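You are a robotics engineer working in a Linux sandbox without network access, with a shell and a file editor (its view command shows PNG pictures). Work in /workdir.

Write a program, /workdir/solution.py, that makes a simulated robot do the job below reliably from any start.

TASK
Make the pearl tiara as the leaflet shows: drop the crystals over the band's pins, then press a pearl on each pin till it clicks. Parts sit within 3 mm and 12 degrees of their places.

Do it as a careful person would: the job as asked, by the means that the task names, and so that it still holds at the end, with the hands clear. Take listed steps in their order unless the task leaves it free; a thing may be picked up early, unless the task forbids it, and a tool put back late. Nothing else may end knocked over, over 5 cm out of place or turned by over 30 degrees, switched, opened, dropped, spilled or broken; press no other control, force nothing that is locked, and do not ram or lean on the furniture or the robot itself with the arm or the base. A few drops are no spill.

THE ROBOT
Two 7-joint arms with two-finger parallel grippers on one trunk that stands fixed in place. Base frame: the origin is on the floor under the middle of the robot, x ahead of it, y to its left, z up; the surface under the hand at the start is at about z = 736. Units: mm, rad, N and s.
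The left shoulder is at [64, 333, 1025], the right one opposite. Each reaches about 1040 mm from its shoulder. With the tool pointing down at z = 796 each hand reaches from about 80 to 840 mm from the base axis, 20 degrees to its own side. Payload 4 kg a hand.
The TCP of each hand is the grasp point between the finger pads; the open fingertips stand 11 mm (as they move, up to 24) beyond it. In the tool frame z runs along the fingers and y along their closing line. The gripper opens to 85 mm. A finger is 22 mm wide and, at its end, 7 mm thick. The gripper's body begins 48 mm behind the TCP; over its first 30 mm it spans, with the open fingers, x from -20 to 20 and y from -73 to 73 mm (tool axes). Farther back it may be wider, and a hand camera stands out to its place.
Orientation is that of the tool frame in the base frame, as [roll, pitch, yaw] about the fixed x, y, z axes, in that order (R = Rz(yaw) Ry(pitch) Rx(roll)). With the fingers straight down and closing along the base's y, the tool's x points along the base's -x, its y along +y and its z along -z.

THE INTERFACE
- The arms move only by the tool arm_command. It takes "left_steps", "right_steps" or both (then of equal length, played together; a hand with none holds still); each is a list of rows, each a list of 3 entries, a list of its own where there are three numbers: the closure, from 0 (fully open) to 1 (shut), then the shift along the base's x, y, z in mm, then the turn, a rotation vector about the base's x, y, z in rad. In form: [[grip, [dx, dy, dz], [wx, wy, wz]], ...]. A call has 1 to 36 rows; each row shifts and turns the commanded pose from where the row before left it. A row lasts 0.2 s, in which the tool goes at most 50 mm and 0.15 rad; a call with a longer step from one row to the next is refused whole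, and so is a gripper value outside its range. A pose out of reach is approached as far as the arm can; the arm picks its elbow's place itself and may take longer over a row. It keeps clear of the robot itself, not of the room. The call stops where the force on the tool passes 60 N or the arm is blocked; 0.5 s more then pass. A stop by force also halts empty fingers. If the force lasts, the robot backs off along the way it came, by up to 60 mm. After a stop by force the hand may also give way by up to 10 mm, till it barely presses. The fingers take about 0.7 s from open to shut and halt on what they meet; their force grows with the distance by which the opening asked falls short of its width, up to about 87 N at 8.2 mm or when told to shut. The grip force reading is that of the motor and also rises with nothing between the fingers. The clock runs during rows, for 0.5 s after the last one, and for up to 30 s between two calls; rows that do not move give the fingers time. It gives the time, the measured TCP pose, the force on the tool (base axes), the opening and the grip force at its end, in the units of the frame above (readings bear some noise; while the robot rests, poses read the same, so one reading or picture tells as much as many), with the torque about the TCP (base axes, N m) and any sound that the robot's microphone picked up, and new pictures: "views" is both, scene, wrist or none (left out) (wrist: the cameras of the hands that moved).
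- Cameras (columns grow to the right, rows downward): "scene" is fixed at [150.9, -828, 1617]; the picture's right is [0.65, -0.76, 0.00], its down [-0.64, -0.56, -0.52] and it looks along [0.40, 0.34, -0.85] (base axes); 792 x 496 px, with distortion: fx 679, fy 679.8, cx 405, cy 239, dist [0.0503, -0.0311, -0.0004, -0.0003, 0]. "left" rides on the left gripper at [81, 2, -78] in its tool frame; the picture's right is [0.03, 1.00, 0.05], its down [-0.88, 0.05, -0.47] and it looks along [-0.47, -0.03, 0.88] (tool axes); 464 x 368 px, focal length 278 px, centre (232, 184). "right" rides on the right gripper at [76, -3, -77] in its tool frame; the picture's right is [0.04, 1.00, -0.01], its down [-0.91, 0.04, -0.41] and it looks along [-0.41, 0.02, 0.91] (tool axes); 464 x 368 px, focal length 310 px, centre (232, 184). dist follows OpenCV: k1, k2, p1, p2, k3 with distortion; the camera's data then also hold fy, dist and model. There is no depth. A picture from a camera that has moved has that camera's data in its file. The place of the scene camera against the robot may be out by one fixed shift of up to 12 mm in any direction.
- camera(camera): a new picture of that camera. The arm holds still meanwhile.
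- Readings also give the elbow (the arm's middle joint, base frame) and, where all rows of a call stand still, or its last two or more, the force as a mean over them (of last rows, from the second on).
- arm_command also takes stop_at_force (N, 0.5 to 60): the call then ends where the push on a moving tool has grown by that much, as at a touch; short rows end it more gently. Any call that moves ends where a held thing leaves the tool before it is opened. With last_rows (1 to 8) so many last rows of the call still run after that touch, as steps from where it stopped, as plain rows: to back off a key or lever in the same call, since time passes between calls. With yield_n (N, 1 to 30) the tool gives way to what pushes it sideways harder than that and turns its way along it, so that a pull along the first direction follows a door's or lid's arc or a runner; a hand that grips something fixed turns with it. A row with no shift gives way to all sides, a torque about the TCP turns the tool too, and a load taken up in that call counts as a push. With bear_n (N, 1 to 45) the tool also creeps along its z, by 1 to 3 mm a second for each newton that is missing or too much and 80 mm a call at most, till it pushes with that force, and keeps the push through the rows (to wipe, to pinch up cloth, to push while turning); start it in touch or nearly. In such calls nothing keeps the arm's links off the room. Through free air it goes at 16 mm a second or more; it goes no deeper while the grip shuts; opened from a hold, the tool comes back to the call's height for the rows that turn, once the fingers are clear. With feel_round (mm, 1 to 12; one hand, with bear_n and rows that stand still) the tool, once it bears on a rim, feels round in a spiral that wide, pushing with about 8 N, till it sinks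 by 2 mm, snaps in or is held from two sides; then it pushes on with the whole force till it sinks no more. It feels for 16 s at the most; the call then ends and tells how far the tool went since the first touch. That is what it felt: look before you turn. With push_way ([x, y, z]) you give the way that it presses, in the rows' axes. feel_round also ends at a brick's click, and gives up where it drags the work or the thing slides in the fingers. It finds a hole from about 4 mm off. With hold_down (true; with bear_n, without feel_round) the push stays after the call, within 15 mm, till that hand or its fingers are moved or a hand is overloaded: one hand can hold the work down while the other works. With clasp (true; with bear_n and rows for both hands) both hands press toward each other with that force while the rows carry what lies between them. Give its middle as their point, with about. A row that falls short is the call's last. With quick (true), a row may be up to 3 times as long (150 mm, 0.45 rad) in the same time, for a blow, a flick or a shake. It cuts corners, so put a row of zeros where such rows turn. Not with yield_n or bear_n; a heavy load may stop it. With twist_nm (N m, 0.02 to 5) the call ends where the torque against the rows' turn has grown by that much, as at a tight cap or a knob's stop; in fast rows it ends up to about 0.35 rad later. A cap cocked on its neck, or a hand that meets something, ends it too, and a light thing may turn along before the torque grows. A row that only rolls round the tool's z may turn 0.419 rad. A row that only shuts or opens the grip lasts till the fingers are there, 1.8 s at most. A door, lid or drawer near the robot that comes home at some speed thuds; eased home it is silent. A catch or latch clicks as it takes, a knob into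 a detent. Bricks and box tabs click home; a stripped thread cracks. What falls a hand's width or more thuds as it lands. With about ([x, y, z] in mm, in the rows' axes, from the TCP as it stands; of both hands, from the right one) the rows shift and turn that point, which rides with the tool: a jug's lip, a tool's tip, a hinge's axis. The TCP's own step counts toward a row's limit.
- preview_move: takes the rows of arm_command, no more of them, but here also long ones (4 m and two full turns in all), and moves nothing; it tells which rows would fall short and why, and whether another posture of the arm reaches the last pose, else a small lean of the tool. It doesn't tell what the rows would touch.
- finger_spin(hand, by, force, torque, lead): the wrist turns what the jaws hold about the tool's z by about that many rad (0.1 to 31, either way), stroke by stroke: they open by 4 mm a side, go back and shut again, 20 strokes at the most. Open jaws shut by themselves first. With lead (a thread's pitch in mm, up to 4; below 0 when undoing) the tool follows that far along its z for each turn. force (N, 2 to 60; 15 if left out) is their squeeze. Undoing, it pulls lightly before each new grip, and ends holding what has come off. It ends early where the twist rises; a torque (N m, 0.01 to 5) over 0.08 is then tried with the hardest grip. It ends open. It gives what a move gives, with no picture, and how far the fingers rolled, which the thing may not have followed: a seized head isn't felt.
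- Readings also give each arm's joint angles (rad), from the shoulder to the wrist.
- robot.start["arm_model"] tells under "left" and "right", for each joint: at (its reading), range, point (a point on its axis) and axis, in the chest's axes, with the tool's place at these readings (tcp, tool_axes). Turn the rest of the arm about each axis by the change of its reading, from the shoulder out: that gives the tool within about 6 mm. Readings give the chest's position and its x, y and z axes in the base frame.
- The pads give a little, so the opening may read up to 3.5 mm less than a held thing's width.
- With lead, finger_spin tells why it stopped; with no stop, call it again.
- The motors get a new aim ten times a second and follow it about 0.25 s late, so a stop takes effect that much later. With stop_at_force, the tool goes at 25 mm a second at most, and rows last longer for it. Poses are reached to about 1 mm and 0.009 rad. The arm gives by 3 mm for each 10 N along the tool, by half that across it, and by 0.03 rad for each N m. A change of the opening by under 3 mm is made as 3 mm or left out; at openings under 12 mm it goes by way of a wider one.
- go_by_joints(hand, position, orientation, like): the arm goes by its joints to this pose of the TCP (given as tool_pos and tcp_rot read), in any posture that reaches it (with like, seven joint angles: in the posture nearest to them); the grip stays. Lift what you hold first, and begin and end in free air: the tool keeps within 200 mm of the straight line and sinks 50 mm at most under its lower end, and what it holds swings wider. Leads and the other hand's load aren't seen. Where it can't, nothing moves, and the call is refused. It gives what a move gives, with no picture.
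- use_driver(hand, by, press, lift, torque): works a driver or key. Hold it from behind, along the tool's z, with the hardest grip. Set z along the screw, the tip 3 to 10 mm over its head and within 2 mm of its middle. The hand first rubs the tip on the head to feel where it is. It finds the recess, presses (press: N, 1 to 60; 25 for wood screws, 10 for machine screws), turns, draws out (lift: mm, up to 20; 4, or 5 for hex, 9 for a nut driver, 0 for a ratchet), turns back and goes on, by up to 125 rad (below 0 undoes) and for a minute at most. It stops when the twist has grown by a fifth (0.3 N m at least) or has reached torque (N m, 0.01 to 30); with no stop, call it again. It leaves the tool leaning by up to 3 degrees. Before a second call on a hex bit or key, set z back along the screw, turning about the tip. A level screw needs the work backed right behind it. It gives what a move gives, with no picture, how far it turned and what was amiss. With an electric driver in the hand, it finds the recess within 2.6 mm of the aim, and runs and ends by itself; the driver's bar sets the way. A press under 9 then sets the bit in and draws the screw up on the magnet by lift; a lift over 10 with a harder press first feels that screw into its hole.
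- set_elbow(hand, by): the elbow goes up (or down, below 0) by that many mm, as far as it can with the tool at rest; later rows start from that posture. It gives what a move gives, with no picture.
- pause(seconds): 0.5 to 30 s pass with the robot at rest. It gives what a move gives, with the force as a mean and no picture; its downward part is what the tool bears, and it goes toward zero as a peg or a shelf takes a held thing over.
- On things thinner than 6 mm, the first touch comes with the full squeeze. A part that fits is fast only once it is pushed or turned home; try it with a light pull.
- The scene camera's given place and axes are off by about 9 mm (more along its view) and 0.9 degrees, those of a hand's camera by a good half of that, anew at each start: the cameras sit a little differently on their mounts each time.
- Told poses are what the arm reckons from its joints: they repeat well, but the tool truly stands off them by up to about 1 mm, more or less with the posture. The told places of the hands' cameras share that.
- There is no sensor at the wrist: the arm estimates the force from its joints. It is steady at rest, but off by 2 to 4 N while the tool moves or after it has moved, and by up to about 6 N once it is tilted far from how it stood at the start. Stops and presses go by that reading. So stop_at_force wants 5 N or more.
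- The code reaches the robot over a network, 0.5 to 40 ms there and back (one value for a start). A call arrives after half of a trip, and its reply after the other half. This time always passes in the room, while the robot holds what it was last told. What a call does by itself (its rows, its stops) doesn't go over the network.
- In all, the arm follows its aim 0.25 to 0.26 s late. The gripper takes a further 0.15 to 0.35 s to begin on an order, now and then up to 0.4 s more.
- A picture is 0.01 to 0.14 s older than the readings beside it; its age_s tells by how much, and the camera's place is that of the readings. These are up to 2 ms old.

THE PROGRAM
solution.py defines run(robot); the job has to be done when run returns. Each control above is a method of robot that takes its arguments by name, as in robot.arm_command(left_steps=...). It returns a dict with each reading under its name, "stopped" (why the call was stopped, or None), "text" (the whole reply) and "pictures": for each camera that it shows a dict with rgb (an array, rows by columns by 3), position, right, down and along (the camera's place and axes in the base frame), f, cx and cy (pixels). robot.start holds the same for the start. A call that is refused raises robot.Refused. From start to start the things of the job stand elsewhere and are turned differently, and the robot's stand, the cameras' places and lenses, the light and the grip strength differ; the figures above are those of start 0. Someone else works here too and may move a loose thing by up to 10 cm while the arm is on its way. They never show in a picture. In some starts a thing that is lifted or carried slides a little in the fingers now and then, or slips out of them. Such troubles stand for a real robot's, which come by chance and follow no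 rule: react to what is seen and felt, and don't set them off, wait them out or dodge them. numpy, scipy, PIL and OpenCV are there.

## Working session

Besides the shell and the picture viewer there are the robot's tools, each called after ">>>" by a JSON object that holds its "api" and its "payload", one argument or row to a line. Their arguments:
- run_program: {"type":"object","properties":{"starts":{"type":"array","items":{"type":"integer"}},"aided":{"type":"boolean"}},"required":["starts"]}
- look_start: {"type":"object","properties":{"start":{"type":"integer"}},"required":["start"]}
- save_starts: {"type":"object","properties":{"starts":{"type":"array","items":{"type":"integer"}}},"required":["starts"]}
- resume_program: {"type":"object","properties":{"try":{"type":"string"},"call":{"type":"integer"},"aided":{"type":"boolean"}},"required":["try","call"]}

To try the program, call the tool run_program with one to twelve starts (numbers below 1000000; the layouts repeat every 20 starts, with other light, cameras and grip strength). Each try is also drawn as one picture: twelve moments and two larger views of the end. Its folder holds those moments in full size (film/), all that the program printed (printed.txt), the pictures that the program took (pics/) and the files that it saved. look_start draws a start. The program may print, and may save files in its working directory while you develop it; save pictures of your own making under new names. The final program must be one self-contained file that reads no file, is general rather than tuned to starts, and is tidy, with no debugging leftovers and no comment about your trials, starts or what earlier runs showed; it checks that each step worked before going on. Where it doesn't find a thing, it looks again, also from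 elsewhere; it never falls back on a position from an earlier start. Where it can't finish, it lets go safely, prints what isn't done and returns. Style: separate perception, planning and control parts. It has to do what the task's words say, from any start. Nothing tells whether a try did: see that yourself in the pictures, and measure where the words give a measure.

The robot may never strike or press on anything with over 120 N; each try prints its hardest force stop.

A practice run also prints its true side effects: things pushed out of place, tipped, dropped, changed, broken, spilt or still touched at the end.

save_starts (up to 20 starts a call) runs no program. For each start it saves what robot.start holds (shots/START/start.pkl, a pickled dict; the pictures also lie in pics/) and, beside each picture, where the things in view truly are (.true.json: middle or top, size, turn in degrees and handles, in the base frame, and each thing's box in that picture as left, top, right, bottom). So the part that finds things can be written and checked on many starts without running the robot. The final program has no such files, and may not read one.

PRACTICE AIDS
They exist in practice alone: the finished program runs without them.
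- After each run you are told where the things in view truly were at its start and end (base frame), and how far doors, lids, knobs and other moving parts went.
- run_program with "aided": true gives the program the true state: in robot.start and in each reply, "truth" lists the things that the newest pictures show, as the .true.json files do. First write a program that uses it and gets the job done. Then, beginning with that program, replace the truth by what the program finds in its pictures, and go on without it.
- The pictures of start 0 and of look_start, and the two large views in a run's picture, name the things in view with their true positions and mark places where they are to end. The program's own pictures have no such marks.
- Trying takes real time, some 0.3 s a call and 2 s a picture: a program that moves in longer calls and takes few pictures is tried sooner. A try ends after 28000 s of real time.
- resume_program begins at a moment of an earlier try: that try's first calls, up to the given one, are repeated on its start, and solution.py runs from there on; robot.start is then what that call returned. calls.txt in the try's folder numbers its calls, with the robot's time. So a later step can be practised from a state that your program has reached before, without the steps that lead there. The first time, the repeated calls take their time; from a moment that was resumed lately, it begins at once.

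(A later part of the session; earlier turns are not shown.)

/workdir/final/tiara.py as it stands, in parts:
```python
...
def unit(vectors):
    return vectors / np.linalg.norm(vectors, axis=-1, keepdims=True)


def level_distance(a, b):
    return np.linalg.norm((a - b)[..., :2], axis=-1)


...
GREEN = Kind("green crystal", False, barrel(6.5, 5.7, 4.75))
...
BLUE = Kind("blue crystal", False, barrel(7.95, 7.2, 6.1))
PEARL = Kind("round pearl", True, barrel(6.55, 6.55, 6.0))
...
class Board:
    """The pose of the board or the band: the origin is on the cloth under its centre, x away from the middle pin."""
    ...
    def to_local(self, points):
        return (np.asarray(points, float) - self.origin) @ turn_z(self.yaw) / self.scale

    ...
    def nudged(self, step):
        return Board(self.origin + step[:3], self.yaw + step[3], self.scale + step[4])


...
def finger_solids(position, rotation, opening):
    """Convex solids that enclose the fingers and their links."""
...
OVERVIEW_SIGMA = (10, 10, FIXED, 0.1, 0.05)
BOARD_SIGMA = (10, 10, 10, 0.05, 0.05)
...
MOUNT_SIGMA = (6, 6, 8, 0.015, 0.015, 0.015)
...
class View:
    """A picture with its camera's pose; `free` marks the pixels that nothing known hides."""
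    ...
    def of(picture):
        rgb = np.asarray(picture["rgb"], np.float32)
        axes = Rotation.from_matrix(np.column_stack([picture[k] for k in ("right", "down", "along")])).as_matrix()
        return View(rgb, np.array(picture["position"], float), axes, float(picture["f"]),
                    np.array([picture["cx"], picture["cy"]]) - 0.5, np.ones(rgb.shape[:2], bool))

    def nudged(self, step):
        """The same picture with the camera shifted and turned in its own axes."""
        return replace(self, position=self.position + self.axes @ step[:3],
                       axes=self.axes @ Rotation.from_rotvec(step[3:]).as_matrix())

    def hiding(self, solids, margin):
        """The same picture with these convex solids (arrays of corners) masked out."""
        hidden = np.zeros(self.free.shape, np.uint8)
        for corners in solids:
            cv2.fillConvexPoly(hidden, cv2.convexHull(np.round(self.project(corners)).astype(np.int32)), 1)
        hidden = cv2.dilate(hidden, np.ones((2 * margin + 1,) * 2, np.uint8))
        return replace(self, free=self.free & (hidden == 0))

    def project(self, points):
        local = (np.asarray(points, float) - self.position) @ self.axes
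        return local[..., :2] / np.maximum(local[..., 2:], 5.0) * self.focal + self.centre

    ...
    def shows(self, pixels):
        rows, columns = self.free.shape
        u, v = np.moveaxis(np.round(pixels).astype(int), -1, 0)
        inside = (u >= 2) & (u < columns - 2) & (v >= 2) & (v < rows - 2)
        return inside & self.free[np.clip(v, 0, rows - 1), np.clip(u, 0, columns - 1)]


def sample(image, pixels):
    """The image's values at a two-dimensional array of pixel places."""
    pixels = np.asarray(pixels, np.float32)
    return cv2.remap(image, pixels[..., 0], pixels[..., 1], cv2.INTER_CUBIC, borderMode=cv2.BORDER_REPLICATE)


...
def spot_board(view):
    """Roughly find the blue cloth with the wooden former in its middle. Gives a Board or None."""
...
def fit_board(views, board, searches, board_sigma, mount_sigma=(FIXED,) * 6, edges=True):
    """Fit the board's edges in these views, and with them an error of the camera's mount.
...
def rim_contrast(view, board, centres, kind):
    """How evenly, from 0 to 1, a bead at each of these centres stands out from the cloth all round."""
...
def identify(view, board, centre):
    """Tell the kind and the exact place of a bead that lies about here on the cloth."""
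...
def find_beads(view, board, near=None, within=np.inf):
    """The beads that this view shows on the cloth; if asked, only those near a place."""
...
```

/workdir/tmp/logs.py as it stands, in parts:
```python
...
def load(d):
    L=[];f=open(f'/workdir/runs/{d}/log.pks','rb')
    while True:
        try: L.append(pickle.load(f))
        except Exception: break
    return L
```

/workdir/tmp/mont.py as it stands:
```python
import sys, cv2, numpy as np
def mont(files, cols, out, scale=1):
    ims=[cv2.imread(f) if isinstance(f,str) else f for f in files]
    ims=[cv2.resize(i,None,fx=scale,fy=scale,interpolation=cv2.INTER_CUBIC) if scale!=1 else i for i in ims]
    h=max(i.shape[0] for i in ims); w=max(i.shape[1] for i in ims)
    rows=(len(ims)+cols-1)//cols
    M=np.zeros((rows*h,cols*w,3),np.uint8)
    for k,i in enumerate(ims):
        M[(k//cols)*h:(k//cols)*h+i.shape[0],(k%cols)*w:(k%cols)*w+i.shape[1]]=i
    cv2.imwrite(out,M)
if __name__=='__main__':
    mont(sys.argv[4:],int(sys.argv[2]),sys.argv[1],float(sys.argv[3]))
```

```bash
cd /workdir && sed -n 481,960p final/tiara.py
```

```text
        np.max([rim_contrast(view, board, part, shape) for shape in (GREEN, BLUE, PEARL, DROP)], axis=0)
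        for part in np.array_split(grid[usable], usable.sum() // 4000 + 1)])
    peaks = (scores > 0.48) & (scores == cv2.dilate(scores, np.ones((7, 7), np.uint8)))
    candidates = list(grid[peaks]) + ([] if near is None else [near])
    return distinct([identify(view, board, centre) for centre in candidates])


def slide_in_hand(view, centre, kind, scale):
    """The shift of a held bead from where it should be; zero unless the picture clearly shows one."""
    _, fit_in_place = fit_outline(view, centre, kind, scale, 0.5)
    place, fit = fit_outline(view, centre, kind, scale, 5.0)
    return place - centre if fit > max(fit_in_place + 0.08, 0.3) else np.zeros(3)


# ======================================================================================
# Planning
# ======================================================================================

SHOULDER = np.array([60.0, -335.0, 1025.0])
WRIST_BEHIND_TCP, WRIST_REACH = 310.0, 728.0
LEAST_YAW = np.radians(-22.0)
TIP_CLEARANCE, GRIP_PLAY = 1.1, 6.0

# A look is a place on the board, the camera's distance from it, and the tool's yaw and lean in degrees.
CALIBRATION_LOOKS = (
    ((0, -125, 0), 200, (0, 0)),
    *(((-15, 0, 10), 175, angles) for angles in ((0, 20), (-20, 0), (60, -12), (130, 0), (90, 20))),
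    ((0, 125, 0), 200, (0, 0)),
)
SEARCH_LOOKS = tuple(((x, y, 0), 210, (yaw, 0))
                     for x, yaw in ((45, 0), (-35, 0), (15, 90), (-25, 135)) for y in (-145, 0, 145))

# Each new try takes a bead from another side, and each new go at a pin aims a little elsewhere (tool frame).
FAVOURED_YAWS = np.radians((45, 0, 90, 135, 20, 70))
AIM_OFFSETS = ((0, 0, 0), (0, 0, 0), (1.4, 0, 0), (-1.4, 0, 0), (0, 1.4, 0), (0, -1.4, 0))


def overview_spots(hint):
    """Places over which to look for the board: before the arm, where the scene camera hints, and round about."""
    spots = [np.array([x, y, ROUGH_WORK_HEIGHT]) for x in (600, 450) for y in (-450, -300, -650)]
    return spots[:1] + ([hint.origin] if hint else []) + spots[1:]


def tool_rotation(yaw, lean=0.0):
    """Fingers down, leaning forward about their closing line, then turned about the vertical."""
    return turn_z(yaw) @ Rotation.from_rotvec([0.0, -lean, 0.0]).as_matrix() @ np.diag([-1.0, 1.0, -1.0])


def overreach(position, rotation, reserve=0.0):
    """By how much this pose of the TCP lies beyond the arm's reach."""
    return max(np.linalg.norm(position - WRIST_BEHIND_TCP * rotation[:, 2] - SHOULDER) + reserve - WRIST_REACH, 0.0)


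def within_reach(position, rotation):
    return position + unit((SHOULDER - position) * (1, 1, 0)) * overreach(position, rotation)


@dataclass(frozen=True)
class Grasp:
    """How a bead is taken; `point` is where its centre lies in the tool frame."""
    bead: Bead
    yaw: float
    lean: float
    point: np.ndarray
    cost: float

    @property
    def rotation(self):
        return tool_rotation(self.yaw, self.lean)


def grasp_point(kind, scale, lean):
    """The place between the fingers for a bead's centre at which their lower corners just clear the cloth."""
    forward = np.clip(20 * lean, -4.5, 4.5)
    rise = kind.foot * scale - TIP_CLEARANCE - (FINGER_HALF_WIDTH - abs(forward)) * abs(np.sin(lean))
    return np.array([forward, 0.0, fingertip_reach(kind.width) - rise / np.cos(lean)])


def plan_grasp(bead, tiara, loose, favoured_yaw):
    """The yaw and lean within reach that keep the fingers clear of the tiara and of the other loose beads."""
    scale, ample = tiara.band.scale, 6.0
    fingers = finger_solids(np.zeros(3), np.eye(3), bead.kind.width * scale + GRIP_PLAY)
    hulls = [ConvexHull(solid).equations for solid in fingers]
    obstacles = np.vstack([tiara.band.to_world(EDGE_POINTS[~EDGE_OF_CLOTH]), *tiara.solids(),
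                           *(other.surface(scale) for other in loose if other is not bead)])
    obstacles = obstacles[level_distance(obstacles, bead.centre) < 50]
    grasps = []
    for lean in np.radians(np.arange(-9, 19, 3)):
        point = grasp_point(bead.kind, scale, lean)
        for yaw in LEAST_YAW + np.radians(np.arange(0, 180, 5)):
            rotation = tool_rotation(yaw, lean)
            position = bead.centre - rotation @ point
            local = (obstacles - position) @ rotation
            clearance = min((local @ hull[:, :3].T + hull[:, 3]).max(axis=1).min(initial=ample) for hull in hulls)
            cost = (0.3 * (ample - clearance) ** 2 + 2 * overreach(position, rotation, reserve=10.0)
                    + 25 * abs(lean) + 0.5 * abs(yaw - favoured_yaw))
            grasps.append(Grasp(bead, yaw, lean, point, cost))
    return min(grasps, key=lambda grasp: grasp.cost)


def placing_yaw(band, pin):
    """The tool's yaw at a pin: one finger inside the band and one outside, within the wrist's range."""
    tolerance = np.radians(12.0)
    radial = band.yaw + np.pi / 2 - pin * PIN_STEP
    return LEAST_YAW + max((radial - LEAST_YAW + tolerance) % np.pi - tolerance, 0.0)


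def checking_yaws(band, pin):
    """Yaws from which to look at a pin, turning toward the middle of the wrist's range."""
    yaw = placing_yaw(band, pin)
    return yaw + np.copysign([0.0, 0.5, 1.0], LEAST_YAW + np.pi / 2 - yaw)


# ======================================================================================
# Control
# ======================================================================================

TRAVEL_HEIGHT = 95.0
SQUEEZE = 10.0
TOUCH_FORCE, PRESS_LIMIT = 7.0, 45.0
SEATED_FITS = (0.35, 0.30, 0.26)


class Setback(Exception):
    """A step did not work out and may be tried again."""


class Slip(Setback):
    """The bead left the fingers."""


class DeadEnd(Exception):
    """The job cannot be finished."""


class Hand:
    """The right arm with its gripper and camera."""

    def __init__(self, robot):
        self.robot, self.reading = robot, robot.start
        self.asked_opening = FULL_OPENING
        self.mount_error = np.zeros(6)
        self.heard_click = False
        camera = View.of(robot.start["pictures"]["right"])
        self.camera_place = self.to_tool(camera.position)
        self.camera_sight = self.rotation.T @ camera.axes[:, 2]

    @property
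    def position(self):
        return np.array(self.reading["right_tool_pos"], float)

    @property
    def rotation(self):
        return Rotation.from_euler("xyz", self.reading["right_tcp_rot"]).as_matrix()

    @property
    def push(self):
        """The force with which the tool bears down."""
        return self.reading["right_force"][2]

    @property
    def opening(self):
        return self.reading["right_grip_width"]

    def to_tool(self, point):
        return self.rotation.T @ (point - self.position)

    def to_world(self, point):
        return self.position + self.rotation @ point

    def focus(self, distance):
        """The point of the tool frame that lies this far before the camera."""
        return self.camera_place + distance * self.camera_sight

    def play(self, shifts, turn=(0.0, 0.0, 0.0), **options):
        """Run these shifts as rows, with the turn spread over them."""
        shifts = np.diff(np.round(np.cumsum(shifts, axis=0), 1), axis=0, prepend=0)
        grip = float(np.clip(1 - self.asked_opening / FULL_OPENING, 0, 1))
        rows = [[grip, shift.tolist(), (np.asarray(turn) / len(shifts)).tolist()] for shift in shifts]
        self.reading = self.robot.arm_command(right_steps=rows, **options)
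        self.heard_click |= bool(re.search(r"^heard:.*(snap|click)", self.reading["text"], re.MULTILINE))

    def shift(self, way, turn=(0.0, 0.0, 0.0), pace=35.0, **options):
        """Go straight, by at most `pace` mm a row where the rows suffice."""
        count = int(np.clip(np.ceil(max(np.linalg.norm(way) / pace, np.linalg.norm(turn) / 0.14)), 1, 36))
        self.play([np.asarray(way, float) / count] * count, turn, **options)

    def move(self, target, rotation, point=(0.0, 0.0, 0.0), **options):
        """Bring a point of the tool to the target, with the tool turned as given."""
        turn = Rotation.from_matrix(rotation @ self.rotation.T).as_rotvec()
        self.shift(target - rotation @ point - self.position, turn, **options)

    def ease_down(self, target, point):
        """Come down the last few mm onto the target in short steps that take the sideways error out."""
        for step, height in enumerate((3.0, 1.5, 0.0, 1.0, 0.0, 1.0, 0.0, 1.0, 0.0)):
            self.shift((target + height * UP - self.to_world(point)) * (0.7, 0.7, 1.0), pace=2.0)
            if step >= 2 and np.linalg.norm((target - self.to_world(point)) * (1.0, 1.0, 0.45)) < 0.35 + 0.03 * step:
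                return

    def press(self, point, floor):
        """Push down till it clicks, the force is at its limit or the tool's point is at the floor; then ease off."""
        for _ in range(20):
            if self.heard_click or self.push > PRESS_LIMIT or self.to_world(point)[2] < floor:
                break
            self.shift(-2.0 * UP, pace=1.0)
        self.shift(0.4 * max(self.push - 4, 0) * UP, pace=3.0)

    def grip(self, opening):
        self.asked_opening = opening
        self.play(np.zeros((2, 3)))

    def look(self, margin=3):
        """A view from where the hand is, with the fingers and so many pixels round them masked out."""
        self.play(np.zeros((1, 3)), views="wrist")
        view = View.of(self.reading["pictures"]["right"]).nudged(self.mount_error)
        return view.hiding(finger_solids(self.position, self.rotation, self.opening), margin)

    def look_at(self, target, distance, angles=(0, 0)):
        """A view of the target with wide margins, for use before the camera's mount is measured."""
        self.move(target, tool_rotation(*np.radians(angles)), self.focus(distance))
        return self.look(margin=12)


class Job:
    """Works through the leaflet and keeps track of where the parts are."""

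    def __init__(self, robot):
        self.scene = View.of(robot.start["pictures"]["scene"])
        self.hand = Hand(robot)
        self.board = self.tiara = self.grasp = None
        self.loose = []

    @property
    def steps_left(self):
        return LEAFLET[len(self.tiara.mounted):] if self.tiara else LEAFLET

    @property
    def safe_height(self):
        return self.board.origin[2] + TRAVEL_HEIGHT

    def width(self, kind):
        return kind.width * self.board.scale

    # ---- moving ----

    def rise(self):
        """Go straight up to the height that clears the tiara, bending inward only at the end of the arm's reach."""
        hand = self.hand
        for _ in range(2):
            lift = self.safe_height - hand.position[2]
            if lift > 3:
                heights = np.linspace(0, lift, int(lift // 10) + 2)
                hand.play(np.diff([within_reach(hand.position + h * UP, hand.rotation) for h in heights], axis=0))

    def travel(self, target, rotation, point=(0.0, 0.0, 0.0)):
        """Bring a point of the tool to the target by way of a height that clears the tiara."""
        goal = target - rotation @ point
        self.rise()
        self.hand.move(within_reach(np.r_[goal[:2], max(goal[2], self.safe_height)], rotation), rotation, pace=25.0)
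        if goal[2] < self.safe_height:
            self.hand.move(goal, rotation, pace=10.0)

    # ---- finding things ----

    def find_board(self):
        """Look for the board from above, then measure it, and the camera's mount, from several sides."""
        hand = self.hand
        for spot in overview_spots(spot_board(self.scene)):
            board = spot_board(hand.look_at(spot, 440.0))
            if board is None:
                continue
            overview = hand.look_at(board.origin, 360.0)
            board, _, (share,) = fit_board([overview], spot_board(overview) or board, (12, 8, 5, 3, 2), OVERVIEW_SIGMA)
            if share < 0.25:
                continue
            views = [hand.look_at(board.to_world(place), *pose) for place, *pose in CALIBRATION_LOOKS]
            searches = (20, 12, 7, 4, 3, 2, 1.5)
            board, mount_error, shares = fit_board([overview] + views, board, searches, BOARD_SIGMA, MOUNT_SIGMA)
            if np.median(shares) > 0.6:
                self.board, self.tiara, hand.mount_error = board, Tiara(board), mount_error
                for view in (views[0], views[-1]):
                    self.note_beads(view.nudged(mount_error))
                return
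        raise DeadEnd("the board with the band was not found")

    def note_beads(self, view, near=None, within=np.inf):
        """Bring the list of loose beads up to date with this view. Gives the beads that it shows."""
        def out_of_sight(bead):
            outside = near is not None and level_distance(bead.centre, near) > within - 3
            return outside or not view.shows(view.project(bead.surface(1.2))).all()

        view = view.hiding(self.tiara.solids(), 2)
        seen = find_beads(view, self.board, near, within)
        self.loose = distinct(seen + list(filter(out_of_sight, self.loose)))
        return seen

    def forget(self, bead):
        self.loose = [other for other in self.loose if level_distance(other.centre, bead.centre) > 9]

    def choose(self, kind, favoured_yaw):
        """The best grasp of any bead of this kind; if none is known for sure, the cloth is searched anew."""
        for place, distance, angles in SEARCH_LOOKS:
            if any(bead.kind is kind and bead.evidence > SURE_EVIDENCE for bead in self.loose):
                break
            self.hand.asked_opening = FULL_OPENING
            self.travel(self.board.to_world(place), tool_rotation(*np.radians(angles)), self.hand.focus(distance))
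            self.note_beads(self.hand.look())
        grasps = [plan_grasp(bead, self.tiara, self.loose, favoured_yaw) for bead in self.loose if bead.kind is kind]
        if not grasps:
            raise DeadEnd(f"no {kind.name} was found")
        return min(grasps, key=lambda grasp: (grasp.bead.evidence <= SURE_EVIDENCE, grasp.cost))

    # ---- taking and holding a bead ----

    def pick(self, kind, favoured_yaw):
        """Take a bead of this kind, after a close look has shown it to be there still."""
        hand = self.hand
        self.rise()
        grasp = self.choose(kind, favoured_yaw)
        place = grasp.bead.centre
        self.forget(grasp.bead)
        hand.asked_opening = self.width(kind) + GRIP_PLAY
        self.travel(place + 24 * UP, grasp.rotation, grasp.point)
        seen = self.note_beads(hand.look(), place, 45.0)
        bead = next((bead for bead in seen if bead.kind is kind and level_distance(bead.centre, place) < 4), None)
        if bead is None:
            raise Setback(f"the {kind.name} was not at its place")
        self.forget(bead)
        hand.move(bead.centre + 4 * UP, grasp.rotation, grasp.point, pace=3.0, stop_at_force=TOUCH_FORCE)
        if hand.to_world(grasp.point)[2] > bead.centre[2] + 7:
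            raise Setback(f"the fingers could not get down to the {kind.name}")
        hand.ease_down(bead.centre, grasp.point)
        hand.grip(self.width(kind) - SQUEEZE)
        self.grasp = replace(grasp, bead=bead, point=hand.to_tool(bead.centre) * (1, 0, 1))
        if not -1.8 < hand.opening - self.width(kind) < 1.0:
            self.let_go()
            raise Setback(f"the fingers did not close on a {kind.name}")

    def let_go(self):
        self.hand.grip(self.width(self.grasp.bead.kind) + GRIP_PLAY)
        self.grasp = None

    def check_hold(self):
        kind = self.grasp.bead.kind
        if self.hand.opening < self.width(kind) - SQUEEZE / 2:
            self.let_go()
            raise Slip(f"the {kind.name} slipped out of the fingers")

    def put_back(self):
        """Stand a bead that is still in the fingers where it was taken."""
        if self.grasp:
            bead, rotation, point = self.grasp.bead, self.grasp.rotation, self.grasp.point
            self.travel(bead.centre + 20 * UP, rotation, point)
            self.hand.move(bead.centre, rotation, point, pace=1.0, stop_at_force=TOUCH_FORCE)
            self.let_go()
            self.loose.append(bead)

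    # ---- mounting a bead ----

    def inspect(self, rotation):
        """From over the former, see how the band lies. Gives where the held bead now is in the tool frame."""
        hand, point = self.hand, self.grasp.point
        sight = rotation @ (point - hand.camera_place)
        before_wood = self.board.to_world(FORMER_HEIGHT * UP) + sight / sight[2] * 62
        self.rise()
        hand.move(within_reach(before_wood - rotation @ point, rotation), rotation, pace=25.0)
        view = hand.look(margin=0)
        self.check_hold()
        self.tiara = track_band(view, self.tiara)
        return point + rotation.T @ slide_in_hand(view, hand.to_world(point), self.grasp.bead.kind, self.board.scale)

    def thread(self, kind, pin):
        """Lower the held bead onto the pin. One that stops on the pin's tip is lifted and aimed anew."""
        hand = self.hand
        rotation = tool_rotation(placing_yaw(self.tiara.band, pin), self.grasp.lean)
        least_depth, fall = (3.0, 0.0) if kind.is_pearl else (7.0, 2.0)
        for offset in AIM_OFFSETS:
            point = self.inspect(rotation) + offset
            entry = self.tiara.band.pin_tip(pin) + kind.foot * self.board.scale * UP
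            end = self.tiara.seat(kind, pin) + fall * UP
            self.travel(entry + 6 * UP, rotation, point)
            hand.ease_down(entry + 1.5 * UP, point)
            self.check_hold()
            hand.shift((end - hand.to_world(point)) * UP, pace=0.7, stop_at_force=TOUCH_FORCE)
            self.check_hold()
            if hand.heard_click or hand.to_world(point)[2] < entry[2] - least_depth:
                return
        raise Setback(f"the {kind.name} did not go onto its pin")

    def is_seated(self, kind, pin):
        """Whether a bead of this kind shows at its seat; in doubt it is looked at from more sides."""
        fits = []
        for yaw, enough in zip(checking_yaws(self.tiara.band, pin), SEATED_FITS):
            self.travel(np.r_[self.tiara.seat(kind, pin)[:2], self.safe_height], tool_rotation(yaw))
            view = self.hand.look(margin=0)
            self.tiara = track_band(view, self.tiara)
            fits.append(fit_outline(view, self.tiara.seat(kind, pin), kind, self.board.scale, 1.25)[1])
            if np.mean(fits) > enough:
                return True
        return False

    def press_home(self, kind, pin):
        """Push with the shut fingertips on a pearl that sits on its pin but has not clicked."""
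        hand, tips = self.hand, fingertip_reach(0.0) * UP
        for _ in range(3):
            self.rise()
            hand.grip(0.0)
            self.tiara = track_band(hand.look(), self.tiara)
            top = self.tiara.seat(kind, pin) + (kind.height - kind.foot) * self.board.scale * UP
            self.travel(top + 10 * UP, tool_rotation(placing_yaw(self.tiara.band, pin)), tips)
            hand.ease_down(top + 3 * UP, tips)
            hand.press(tips, top[2] - 3.0)
            if hand.heard_click:
                return
        raise DeadEnd(f"the {kind.name} on pin {pin} does not click")

    def try_step(self, kind, pin, favoured_yaw):
        """Take a bead and put it on the pin. Tells whether it is seen there afterwards."""
        try:
            self.pick(kind, favoured_yaw)
            self.thread(kind, pin)
            if kind.is_pearl:
                self.hand.press(self.grasp.point, self.tiara.seat(kind, pin)[2] - 2.0)
            self.let_go()
        except Slip as slip:
            print(f"Pin {pin}: {slip}.")
        except Setback as setback:
            print(f"Pin {pin}: {setback}.")
            self.put_back()
            return False
        return self.is_seated(kind, pin)

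    # ---- the whole job ----

    def make(self):
        self.find_board()
        for kind, pin in LEAFLET:
            self.hand.heard_click = False
            if not any(self.try_step(kind, pin, yaw) for yaw in FAVOURED_YAWS):
                raise DeadEnd(f"the {kind.name} could not be put on pin {pin}")
            if kind.is_pearl and not self.hand.heard_click:
                self.press_home(kind, pin)
            self.tiara = replace(self.tiara, mounted=self.tiara.mounted + ((kind, pin),))

    def withdraw(self):
        """Set down what is still held and take the hand well clear of the work."""
        if self.board:
            self.put_back()
            self.travel(self.board.to_world((-60, 0, 220)), tool_rotation(0.0))


def run(robot):
    job = Job(robot)
    try:
        job.make()
        print("The tiara is finished: every bead was seen on its pin and every pearl clicked.")
    except (DeadEnd, robot.Refused) as reason:
        missing = ", ".join(f"{kind.name} on pin {pin}" for kind, pin in job.steps_left)
        print(f"Stopped: {reason}. Not done: {missing}.")
    job.withdraw()
```

```bash
cd /workdir && cat final/faults.py; echo ------; cat tmp/common.py; echo ------; cat tmp/logs.py; echo -----; cat tmp/t2.py; echo ----; cat tmp/ds.py; ls runs/012_start342; ls runs | tail -30
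```

```text
import pickle
np.set_printoptions(precision=2,suppress=True,linewidth=200,legacy='1.25')
_out=open('out.txt','w',buffering=1);_N=[0]
def dbg(*a): print(f'[{_N[0]}]',*[round(float(x),2) if isinstance(x,(float,np.floating)) else x for x in a],file=_out)
class Spy:
    def __init__(s,r): s._r=r; s.start=r.start; s.Refused=r.Refused; s._f=open('log.pks','wb'); pickle.dump((0,'start',{},r.start),s._f)
    def __getattr__(s,n):
        def f(**k):
            o=getattr(s._r,n)(**k); _N[0]+=1; pickle.dump((_N[0],n,k,o),s._f); s._f.flush()
            x=[l[:80] for l in o['text'].split('\n') if not l.startswith(('left','right_','right joints','chest','time')) and 'as much as' not in l]
            if x: dbg('##',x)
            return o
        return f
_Job,_run=Job,run
class Job(_Job):
    done=set()
    def pick(self,kind,yaw):
        n=len(self.tiara.mounted);first=n not in self.done;self.done.add(n)
        if first and n==8: self.loose=[];dbg('FAULT forgot all')
        _Job.pick(self,kind,yaw);g=self.grasp;dbg('picked',n,kind.name,g.bead.centre)
        err={1:(3,0,0),2:(-2,0,2.5),9:(-3,0,0),10:(0,0,2.5),11:(0,0,-2)}.get(n)
        if first and err: self.grasp=replace(g,point=g.point+err);dbg('FAULT offset',err)
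        if first and n==3: self.rise();self.hand.grip(22);self.hand.grip(3);dbg('FAULT drop')
        if n in(8,13): self.hand.press=self.skip
    def skip(self,*a): del self.hand.press;dbg('FAULT no press')
    def inspect(self,r):
        p=_Job.inspect(self,r);dbg(' slide',p-self.grasp.point);return p
    def press_home(self,k,p): _Job.press_home(self,k,p);dbg('pressed home')
def run(robot): _run(Spy(robot))
------
import sys,pickle,time,json,os,glob
sys.path.insert(0,'/workdir/tmp')
from mont import mont
for _f in sorted(glob.glob('/workdir/dev/[a-h]_*.py')): exec(compile(open(_f).read(),_f,'exec'))
np.set_printoptions(precision=2,suppress=True,linewidth=200)
def view_of(o,mount=np.zeros(6),margin=10):
    return View.of(o['pictures']['right']).nudged(mount).hiding(finger_solids(np.array(o['right_tool_pos']),Rotation.from_euler('xyz',o['right_tcp_rot']).as_matrix(),o['right_grip_width']),margin)
KN={'green tiara crystal':'green','pink tiara crystal':'pink','large blue tiara crystal':'blue','round tiara pearl':'pearl','tiara drop pearl':'drop'}
def calib4(s):
    L=pickle.load(open(f'/workdir/runs/004_start{s}/log.pkl','rb'));V=[view_of(o) for o in L]
    b=spot_board(V[2],752)
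    b,_,q=fit_board(V[2:3],b,(12,8,5,3,2),(10,10,.01,.1,.05))
    b,m,q=fit_board(V[1:],b,(20,12,7,4,3,2,1.5),(10,10,10,.05,.05),(6,6,8,.015,.015,.015))
    return [view_of(o,m,3) for o in L],b,m,[(KN[t['name']],np.array(t['centre'])) for t in L[0]['truth'] if t['name'] in KN]
def bgr(v): return np.clip(v.rgb[...,::-1],0,255).astype(np.uint8)
def crop(v,P,half=11,n=110):
    d=unit(P-v.position);a=unit(np.cross(v.axes[:,1],d));b=np.cross(d,a);t=np.linspace(-half,half,n)
    return np.clip(sample(v.rgb,v.project(P+t[None,:,None]*a+t[:,None,None]*b)),0,255).astype(np.uint8)[...,::-1].copy()
import re
from logs import load
def nums(l): return [float(x) for x in re.findall(r'-?\d+\.\d*(?:e-?\d+)?',l)]
def run_info(d):
    lines=[(int(l[1:l.index(']')]),l.split()[1],l) for l in open(f'/workdir/runs/{d}/out.txt')]
    c=nums([l for n,w,l in lines if w=='calib'][-1])
    return load(d),lines,Board(np.array(c[:3]),c[3],c[4]),np.array(c[5:11])*[1,1,1,1e-3,1e-3,1e-3]
def pose(o): return np.array(o['right_tool_pos']),Rotation.from_euler('xyz',o['right_tcp_rot']).as_matrix()
def crop_o(v,P,kind,scale,C=None,half=14,n=170,gain=1.0):
    im=np.clip(crop(v,P,half,n)*gain,0,255).astype(np.uint8);d=unit(P-v.position);a=unit(np.cross(v.axes[:,1],d));b=np.cross(d,a)
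    for p in outline(v,P if C is None else C,kind,scale,32)[0]:
        q=p-v.position;q=q*((P-v.position)@d)/(q@d)
        cv2.circle(im,(int(round((q@a/half+1)/2*(n-1))),int(round((q@b/half+1)/2*(n-1)))),0,(0,255,0),-1)
    return im
dbg=lambda *a:None
------
import pickle
def load(d):
    L=[];f=open(f'/workdir/runs/{d}/log.pks','rb')
    while True:
        try: L.append(pickle.load(f))
        except Exception: break
    return L
-----
exec(open('/workdir/tmp/ds.py').read())
import collections
from multiprocessing import Pool
cv2.setNumThreads(1)
def one(d):
    rows=[];ims=[];fp=[]
    def add(v,P,t):
        im=crop(v,P,16,120);cv2.putText(im,d[9:]+t,(2,12),0,.42,(0,255,255));ims.append(im)
    for n,v,b,beads in sightings(d):
        w=warmth_of(v);far=n>20
        near=min((P for k,P in beads),key=lambda P:np.linalg.norm(v.project(P)-[232,220]),default=None) if far else None
        S=find_beads(v,b,near,50 if far else np.inf)
        for k,P in beads:
            if far and level_distance(P,near)>45: continue
            full=v.shows(v.project(surface(Bead(K[k],P,0),1.2))).all() and unit(v.position-P)[2]>.64
            B=next((B for B in S if level_distance(B.centre,P)<6),None)
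            if B is None:
                if full: add(v,P,k[:2]+' miss')
                continue
            if B.kind is not K[k]: add(v,P,k[:2]+'>'+B.kind.name[:2]+'%.2f'%B.evidence+'' if full else ' part%.2f'%B.evidence);continue
            if not full: continue
            fits={kk:fit_outline(v,P,K[kk],b.scale,2.5) for kk in('green','blue','round','drop')};sh=max(fits,key=lambda q:fits[q][1])
            (r,g,bl),lu=appearance(v,b,fits[sh][0],K[sh]);f=[x[1] for x in fits.values()]
            rows.append((d,n,k,B.evidence,lu,r-g,g-bl,f[1]-f[0],f[3]-f[2],level_distance(B.centre,P)))
        for B in S:
            if all(level_distance(B.centre,P)>6 for k,P in beads): add(v,B.centre,' fp'+B.kind.name[:2]+'%.2f'%B.evidence)
    return rows,ims
D=[d for d in sorted(os.listdir('/workdir/runs')) if d[:3]>=sys.argv[1] and os.path.exists(f'/workdir/runs/{d}/log.pks')]
res=Pool(2).map(one,D);rows=sum((r for r,i in res),[]);ims=sum((i for r,i in res),[])
for k in K:
    A=np.array([r[3:] for r in rows if r[2]==k]);print(k,len(A),A.min(0),A.max(0))
print(len(ims))
if ims: mont(ims[:48],12,'/workdir/tmp/a.png')
----
exec(open('/workdir/tmp/common.py').read())
K={'drop':DROP,'round':PEARL,'blue':BLUE,'green':GREEN,'pink':PINK}
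def sightings(d):
    L,lines,b,m=run_info(d);beads=[];use=set()
    nc=[n for n,w,l in lines if w=='calib'][-1];use={nc,nc-12}|{n for n,w,l in lines if w=='seen'}
    for i,(n,w,l) in enumerate(lines):
        if w=='pick': pk=l
        if w=='close': beads.append((pk.split()[2],np.array(nums(pk)[:3])+nums(l)[:3],n))
    if d=='010_start38':
        use={n for n in use if n<255}
        beads+=[('round',np.array([x,y,b.origin[2]+6*b.scale]),999) for x,y in((623,-344),(544,-290),(535,-661),(616,-636),(659,-622),(479,-578))]+[('drop',np.array([633,-289,b.origin[2]+6.9*b.scale]),999)]
    for n in sorted(use):
        v=view_of(L[n][3],m,3)
        yield n,v,b,[(k,P) for k,P,t in beads if t>=n]
calls.txt
film
film.png
log.pks
out.txt
pics
printed.txt
solution.py
009_start3
009_start5
009_start6
009_start8
010_start24
010_start27
010_start29
010_start31
010_start32
010_start34
010_start36
010_start37
010_start38
010_start39
011_start1049
011_start1150
011_start140
011_start241
011_start342
011_start38
011_start443
011_start544
011_start645
011_start746
011_start847
011_start948
012_start1150
012_start15
012_start34
012_start342
```

```bash
cd /workdir && cat > tmp/c2.py <<'EOF'
import sys,pickle,time,json,os,glob,re
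sys.path.insert(0,'/workdir/tmp')
from mont import mont
from logs import load
exec(compile(open('/workdir/final/tiara.py').read(),'tiara','exec'))
np.set_printoptions(precision=2,suppress=True,linewidth=200)
def pose(o): return np.array(o['right_tool_pos']),Rotation.from_euler('xyz',o['right_tcp_rot']).as_matrix()
def view_of(o,mount=np.zeros(6),margin=10):
    return View.of(o['pictures']['right']).nudged(mount).hiding(finger_solids(*pose(o),o['right_grip_width']),margin)
def bgr(v): return np.clip(v.rgb[...,::-1],0,255).astype(np.uint8)
def crop(v,P,half=11,n=110):
    d=unit(P-v.position);a=unit(np.cross(v.axes[:,1],d));b=np.cross(d,a);t=np.linspace(-half,half,n)
    return np.clip(sample(v.rgb,v.project(P+t[None,:,None]*a+t[:,None,None]*b)),0,255).astype(np.uint8)[...,::-1].copy()
def nums(l): return [float(x) for x in re.findall(r'-?\d+\.\d*(?:e-?\d+)?',l)]
def run_info(d):
    lines=[(int(l[1:l.index(']')]),l.split()[1],l) for l in open(f'/workdir/runs/{d}/out.txt')]
    c=nums([l for n,w,l in lines if w=='calib'][-1])
    return load(d),lines,Board(np.array(c[:3]),c[3],c[4]),np.array(c[5:11])*[1,1,1,1e-3,1e-3,1e-3]
def calib(L):
    P=[(n,o) for n,_,_,o in L[1:] if o.get('pictures',{}).get('right') is not None]
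    V=[view_of(o,margin=12) for n,o in P[:9]]
    b,_,q=fit_board(V[1:2],spot_board(V[1]),(12,8,5,3,2),OVERVIEW_SIGMA)
    b,m,q=fit_board(V[1:],b,(20,12,7,4,3,2,1.5),BOARD_SIGMA,MOUNT_SIGMA)
    return P,b,m
EOF
cat > tmp/d1.py <<'EOF'
exec(open('/workdir/tmp/c2.py').read())
L=load('012_start342');P,b,m=calib(L);print(b)
T=[t for t in L[0][3]['truth'] if 'pink' in t['name']];print([(t['centre']) for t in T])
C=np.array([778,-534,b.origin[2]+4.75]);print(b.to_local(C))
ims=[]
for n,o in P:
    v=view_of(o,m,3)
    px=v.project(C)
    if not (0<px[0]<464 and 0<px[1]<368): continue
    el=unit(v.position-C)[2]
    if el<.5: continue
    B=identify(v,b,C)
    rc=[rim_contrast(v,b,B.centre[None],k)[0] for k in (GREEN,BLUE,PEARL)]
    S=find_beads(v,b)
    print(n,px,'el %.2f d %.0f'%(el,np.linalg.norm(v.position-C)),v.shows(px),B.kind.name,'%.2f'%B.evidence,np.array(rc),B.centre,[s.kind.name for s in S if level_distance(s.centre,C)<9])
    im=crop(v,C,22,140);cv2.putText(im,str(n),(2,12),0,.45,(0,255,255));ims.append(im)
mont(ims,8,'/workdir/tmp/a.png')
EOF
python tmp/d1.py; cat runs/012_start342/out.txt | cut -c1-150 | tail -20
```

```text
Board(origin=array([ 663.08, -446.43,  751.16]), yaw=np.float64(0.2965611167559707), scale=np.float64(0.99330844518457))
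[[601.0, -323.0, 756.0], [778.0, -534.0, 756.0]]
[  84.88 -118.12    4.78]
2 [189.21 256.73] el 0.70 d 559 True pink crystal 0.63 [0.5  0.51 0.6 ] [ 775.76 -534.15  755.87] []
4 [181.68 243.7 ] el 0.73 d 442 True pink crystal 0.78 [0.61 0.52 0.67] [ 775.08 -533.54  755.87] []
6 [259.61 260.04] el 0.71 d 256 True pink crystal 1.18 [0.85 0.37 0.83] [ 776.01 -534.19  755.87] ['pink crystal']
10 [198.17 307.89] el 0.58 d 291 False blue crystal 0.00 [0. 0. 0.] [ 780.53 -538.18  757.22] []
12 [ 23.65 168.6 ] el 0.74 d 247 True pink crystal 1.44 [0.98 0.22 0.97] [ 776.68 -534.19  755.87] ['pink crystal']
29 [202.28 322.3 ] el 0.54 d 317 False blue crystal 0.00 [0. 0. 0.] [ 780.61 -538.34  757.22] []
40 [258.81 291.45] el 0.62 d 285 False pink crystal 0.00 [0. 0. 0.] [ 781.45 -538.34  755.87] []
43 [143.84 296.11] el 0.58 d 229 False blue crystal 0.00 [0. 0. 0.] [ 783.3  -533.75  757.22] []
51 [194.02   7.24] el 0.98 d 174 True pink crystal 1.31 [0.93 0.28 0.87] [ 776.93 -533.73  755.87] ['pink crystal']
65 [194.06   6.47] el 0.98 d 175 True pink crystal 1.16 [0.81 0.22 0.82] [ 777.15 -533.81  755.87] ['pink crystal']
79 [194.94   3.5 ] el 0.98 d 174 True pink crystal 1.19 [0.82 0.14 0.82] [ 776.61 -533.6   755.87] ['pink crystal']
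89 [195.09   3.65] el 0.98 d 173 True pink crystal 1.17 [0.82 0.2  0.82] [ 776.93 -533.89  755.87] ['pink crystal']
109 [230.74 292.58] el 0.62 d 213 False pink crystal 0.68 [0.52 0.15 0.52] [ 776.6  -533.66  755.87] []
121 [107.87  68.45] el 0.90 d 190 True pink crystal 1.51 [1.   0.46 0.99] [ 776.93 -533.77  755.87] ['pink crystal']
137 [108.49  68.76] el 0.90 d 191 True pink crystal 1.49 [0.99 0.39 0.99] [ 777.11 -533.79  755.87] ['pink crystal']
173 [ 66.07 131.83] el 0.79 d 215 True pink crystal 1.49 [0.98 0.29 0.99] [ 776.18 -534.32  755.87] ['pink crystal']
181 [ 72.86 270.19] el 0.57 d 311 False blue crystal 0.00 [0. 0. 0.] [ 783.29 -535.9   757.22] []
192 [ 66.45 131.67] el 0.79 d 215 True pink crystal 1.46 [0.97 0.27 0.97] [ 776.52 -534.12  755.87] ['pink crystal']
222 [ 63.85 199.62] el 0.70 d 246 True pink crystal 1.33 [0.89 0.13 0.86] [ 776.09 -534.04  755.87] ['pink crystal']
250 [197.06  17.74] el 0.99 d 174 True pink crystal 1.52 [0.99 0.32 0.99] [ 776.94 -533.84  755.87] ['pink crystal']
266 [117.3  175.18] el 0.80 d 165 True pink crystal 1.47 [0.99 0.26 0.98] [ 776.77 -534.19  755.87] ['pink crystal']
279 [109.89  63.26] el 0.90 d 189 True pink crystal 1.50 [1.   0.29 0.98] [ 776.89 -533.96  755.87] ['pink crystal']
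295 [239.74 191.71] el 0.81 d 153 True pink crystal 1.45 [0.99 0.27 0.98] [ 776.59 -534.51  755.87] ['pink crystal']
303 [ 67.45 131.4 ] el 0.76 d 214 True blue crystal 0.28 [-0.08  0.18 -0.1 ] [ 772.38 -536.17  757.22] []
318 [ 72.92 270.65] el 0.57 d 312 False drop pearl 0.00 [0. 0. 0.] [ 782.14 -535.61  758.01] []
320 [268.51 213.53] el 0.82 d 232 True blue crystal 0.06 [-0.08 -0.05  0.03] [ 773.68 -536.48  757.22] []
322 [126.77 245.71] el 0.68 d 277 False blue crystal 0.00 [0. 0. 0.] [ 781.38 -537.4   757.22] []
324 [  5.59 272.48] el 0.50 d 376 False blue crystal 0.00 [0. 0. 0.] [ 782.13 -538.75  757.22] []
326 [285.43 274.41] el 0.66 d 285 True blue crystal 0.24 [0.19 0.22 0.3 ] [ 780.72 -532.11  757.22] []
328 [159.83 298.  ] el 0.58 d 324 False drop pearl 0.00 [0. 0. 0.] [ 780.86 -536.94  758.01] []
332 [165.68 224.09] el 0.76 d 247 True blue crystal 0.05 [ 0.01 -0.02  0.04] [ 775.43 -536.58  757.22] []
334 [81.43 61.2 ] el 0.87 d 218 True blue crystal 0.09 [ 0.02 -0.06  0.01] [ 774.45 -535.83  757.22] []
338 [ 93.79 149.7 ] el 0.81 d 232 True blue crystal 0.19 [-0.15  0.07 -0.1 ] [ 776.69 -535.37  757.22] []
[51]  slide [0. 0. 0.]
[65]  slide [0. 0. 0.]
[79]  slide [0. 0. 0.]
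[89]  slide [0. 0. 0.]
[118] picked 2 blue crystal [ 710.65 -592.91  757.22]
[118] FAULT offset (-2, 0, 2.5)
[121]  slide [0. 0. 0.]
[137]  slide [0. 0. 0.]
[168] picked 3 green crystal [ 648.82 -263.25  755.87]
[171] FAULT drop
[189] picked 3 green crystal [ 702.81 -301.23  755.87]
[192]  slide [0. 0. 0.]
[219] picked 4 green crystal [ 694.   -330.12  755.87]
[222]  slide [0. 0. 0.]
[247] picked 5 pink crystal [ 600.35 -322.82  755.87]
[250]  slide [0. 0. 0.]
[276] picked 6 blue crystal [ 705.3  -527.42  757.22]
[279]  slide [0. 0. 0.]
[300] picked 7 pink crystal [ 776.76 -534.35  755.87]
[303]  slide [0. 0. 0.]
```

View /workdir/tmp/a.png

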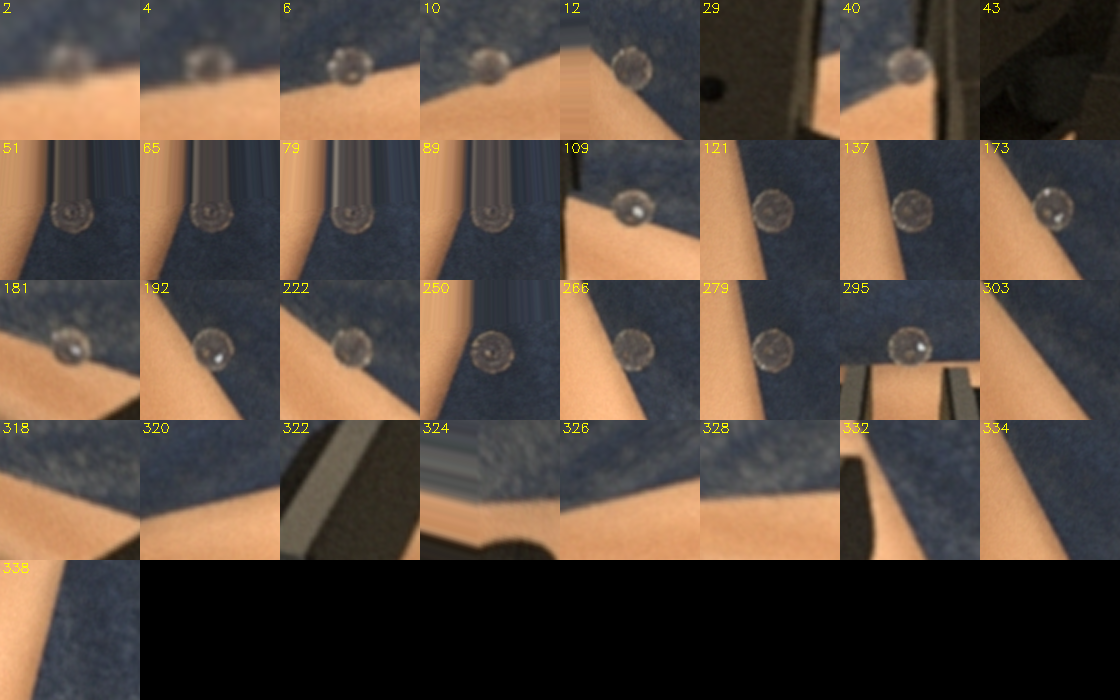

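```bash
cd /workdir && cat runs/012_start342/printed.txt | cut -c1-400; cat > tmp/d2.py <<'EOF'
exec(open('/workdir/tmp/c2.py').read())
L=load('012_start342');P,b,m=calib(L)
ims=[]
for n,nm,k,o in L[295:322]:
    T=[t['centre'] for t in o.get('truth',[]) if 'pink' in t['name']] if o.get('pictures') else ''
    print(n,len(k['right_steps']),np.array(o['right_tool_pos']),np.array(o['right_force']),o['right_grip_width'],o['stopped'],T)
    if o.get('pictures'):
        v=view_of(o,m,3);im=bgr(v).copy();cv2.putText(im,str(n),(2,12),0,.45,(0,255,255));ims.append(im)
mont(ims[:6],3,'/workdir/tmp/a.png')
EOF
python tmp/d2.py
```

```text
Pin 1: the green crystal slipped out of the fingers.
Stopped: no pink crystal was found. Not done: pink crystal on pin 1, drop pearl on pin 0, round pearl on pin -1, round pearl on pin 1, round pearl on pin -2, round pearl on pin 2, round pearl on pin -3, round pearl on pin 3.
295 1 [ 775.4 -535.4  801.5] [ 1.4  1.  -0.2] 18.8 None [[614.0, -489.0, 777.0], [778.0, -534.0, 756.0]]
296 7 [ 777.2 -533.9  781. ] [ 1.2 -0.1 -2.5] 18.8 None 
297 1 [ 776.2 -534.2  781.3] [ 1.   0.7 -2.2] 18.8 None 
298 2 [ 776.6 -534.3  778.6] [ 1.9  0.9 -0.5] 18.8 None 
299 1 [ 776.7 -534.4  776.9] [ 1.5  0.5 -0.9] 18.8 None 
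300 2 [ 776.7 -534.3  776.9] [ 1.6  0.6 -0.8] 12.7 None 
301 7 [ 776.3 -535.   846. ] [ 1.6  0.7 -0.8] 12.7 None 
302 9 [ 660.  -502.7  841.2] [ 1.3  0.3 -1.6] 12.7 None 
303 1 [ 660.1 -502.8  841. ] [ 1.1  0.5 -1.4] 12.7 None [[614.0, -489.0, 777.0], [660.0, -502.0, 820.0]]
304 1 [ 660.1 -502.8  846. ] [ 0.5  0.5 -0.8] 12.7 None 
305 4 [ 598.3 -440.   846.8] [ 2.   0.5 -0.7] 12.7 None 
306 3 [ 598.9 -439.   818.6] [2.  2.  0.3] 12.7 None 
307 1 [ 598.9 -439.2  817.3] [ 0.8 -1.3 -0.9] 12.7 None 
308 1 [ 599.7 -440.2  816.9] [ 2.  -0.4  0. ] 12.7 None 
309 2 [ 598.9 -439.2  815.3] [2.1 1.8 0.8] 12.7 None 
310 23 [ 598.5 -439.3  799.3] [ 2.   0.2 -1.3] 12.7 None 
311 2 [ 598.5 -439.3  799.3] [ 2.1  0.3 -1.2] 19.6 None 
312 5 [ 598.7 -439.4  846.2] [ 1.5 -0.5 -0.9] 19.6 None 
313 1 [ 599.4 -439.5  846.2] [ 1.   1.7 -1.3] 19.6 None 
314 1 [ 599.  -439.3  846.5] [ 0.9  0.7 -1.4] 19.6 None [[614.0, -489.0, 777.0], [600.0, -439.0, 777.0]]
315 4 [ 599.  -438.4  845.8] [ 0.6 -1.   0.3] 19.6 None 
316 1 [ 599.  -438.8  845.9] [ 0.2 -0.3  0.2] 19.6 None [[614.0, -489.0, 777.0], [600.0, -439.0, 777.0]]
317 4 [ 598.4 -438.8  845.9] [-0.2 -0.9 -0.8] 19.6 None 
318 1 [ 598.4 -439.   846.3] [ 0.1 -0.8 -0.9] 19.6 None [[614.0, -489.0, 777.0], [600.0, -439.0, 777.0]]
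319 8 [ 725.7 -563.   857.3] [ 1.3 -0.1 -0.2] 85.1 None 
320 1 [ 725.7 -562.9  857.5] [ 1.3  0.  -0.2] 85.1 None [[614.0, -489.0, 777.0], [600.0, -439.0, 777.0]]
321 6 [ 682.8 -426.1  857.5] [ 2.4  0.1 -0.7] 85.1 None 
```

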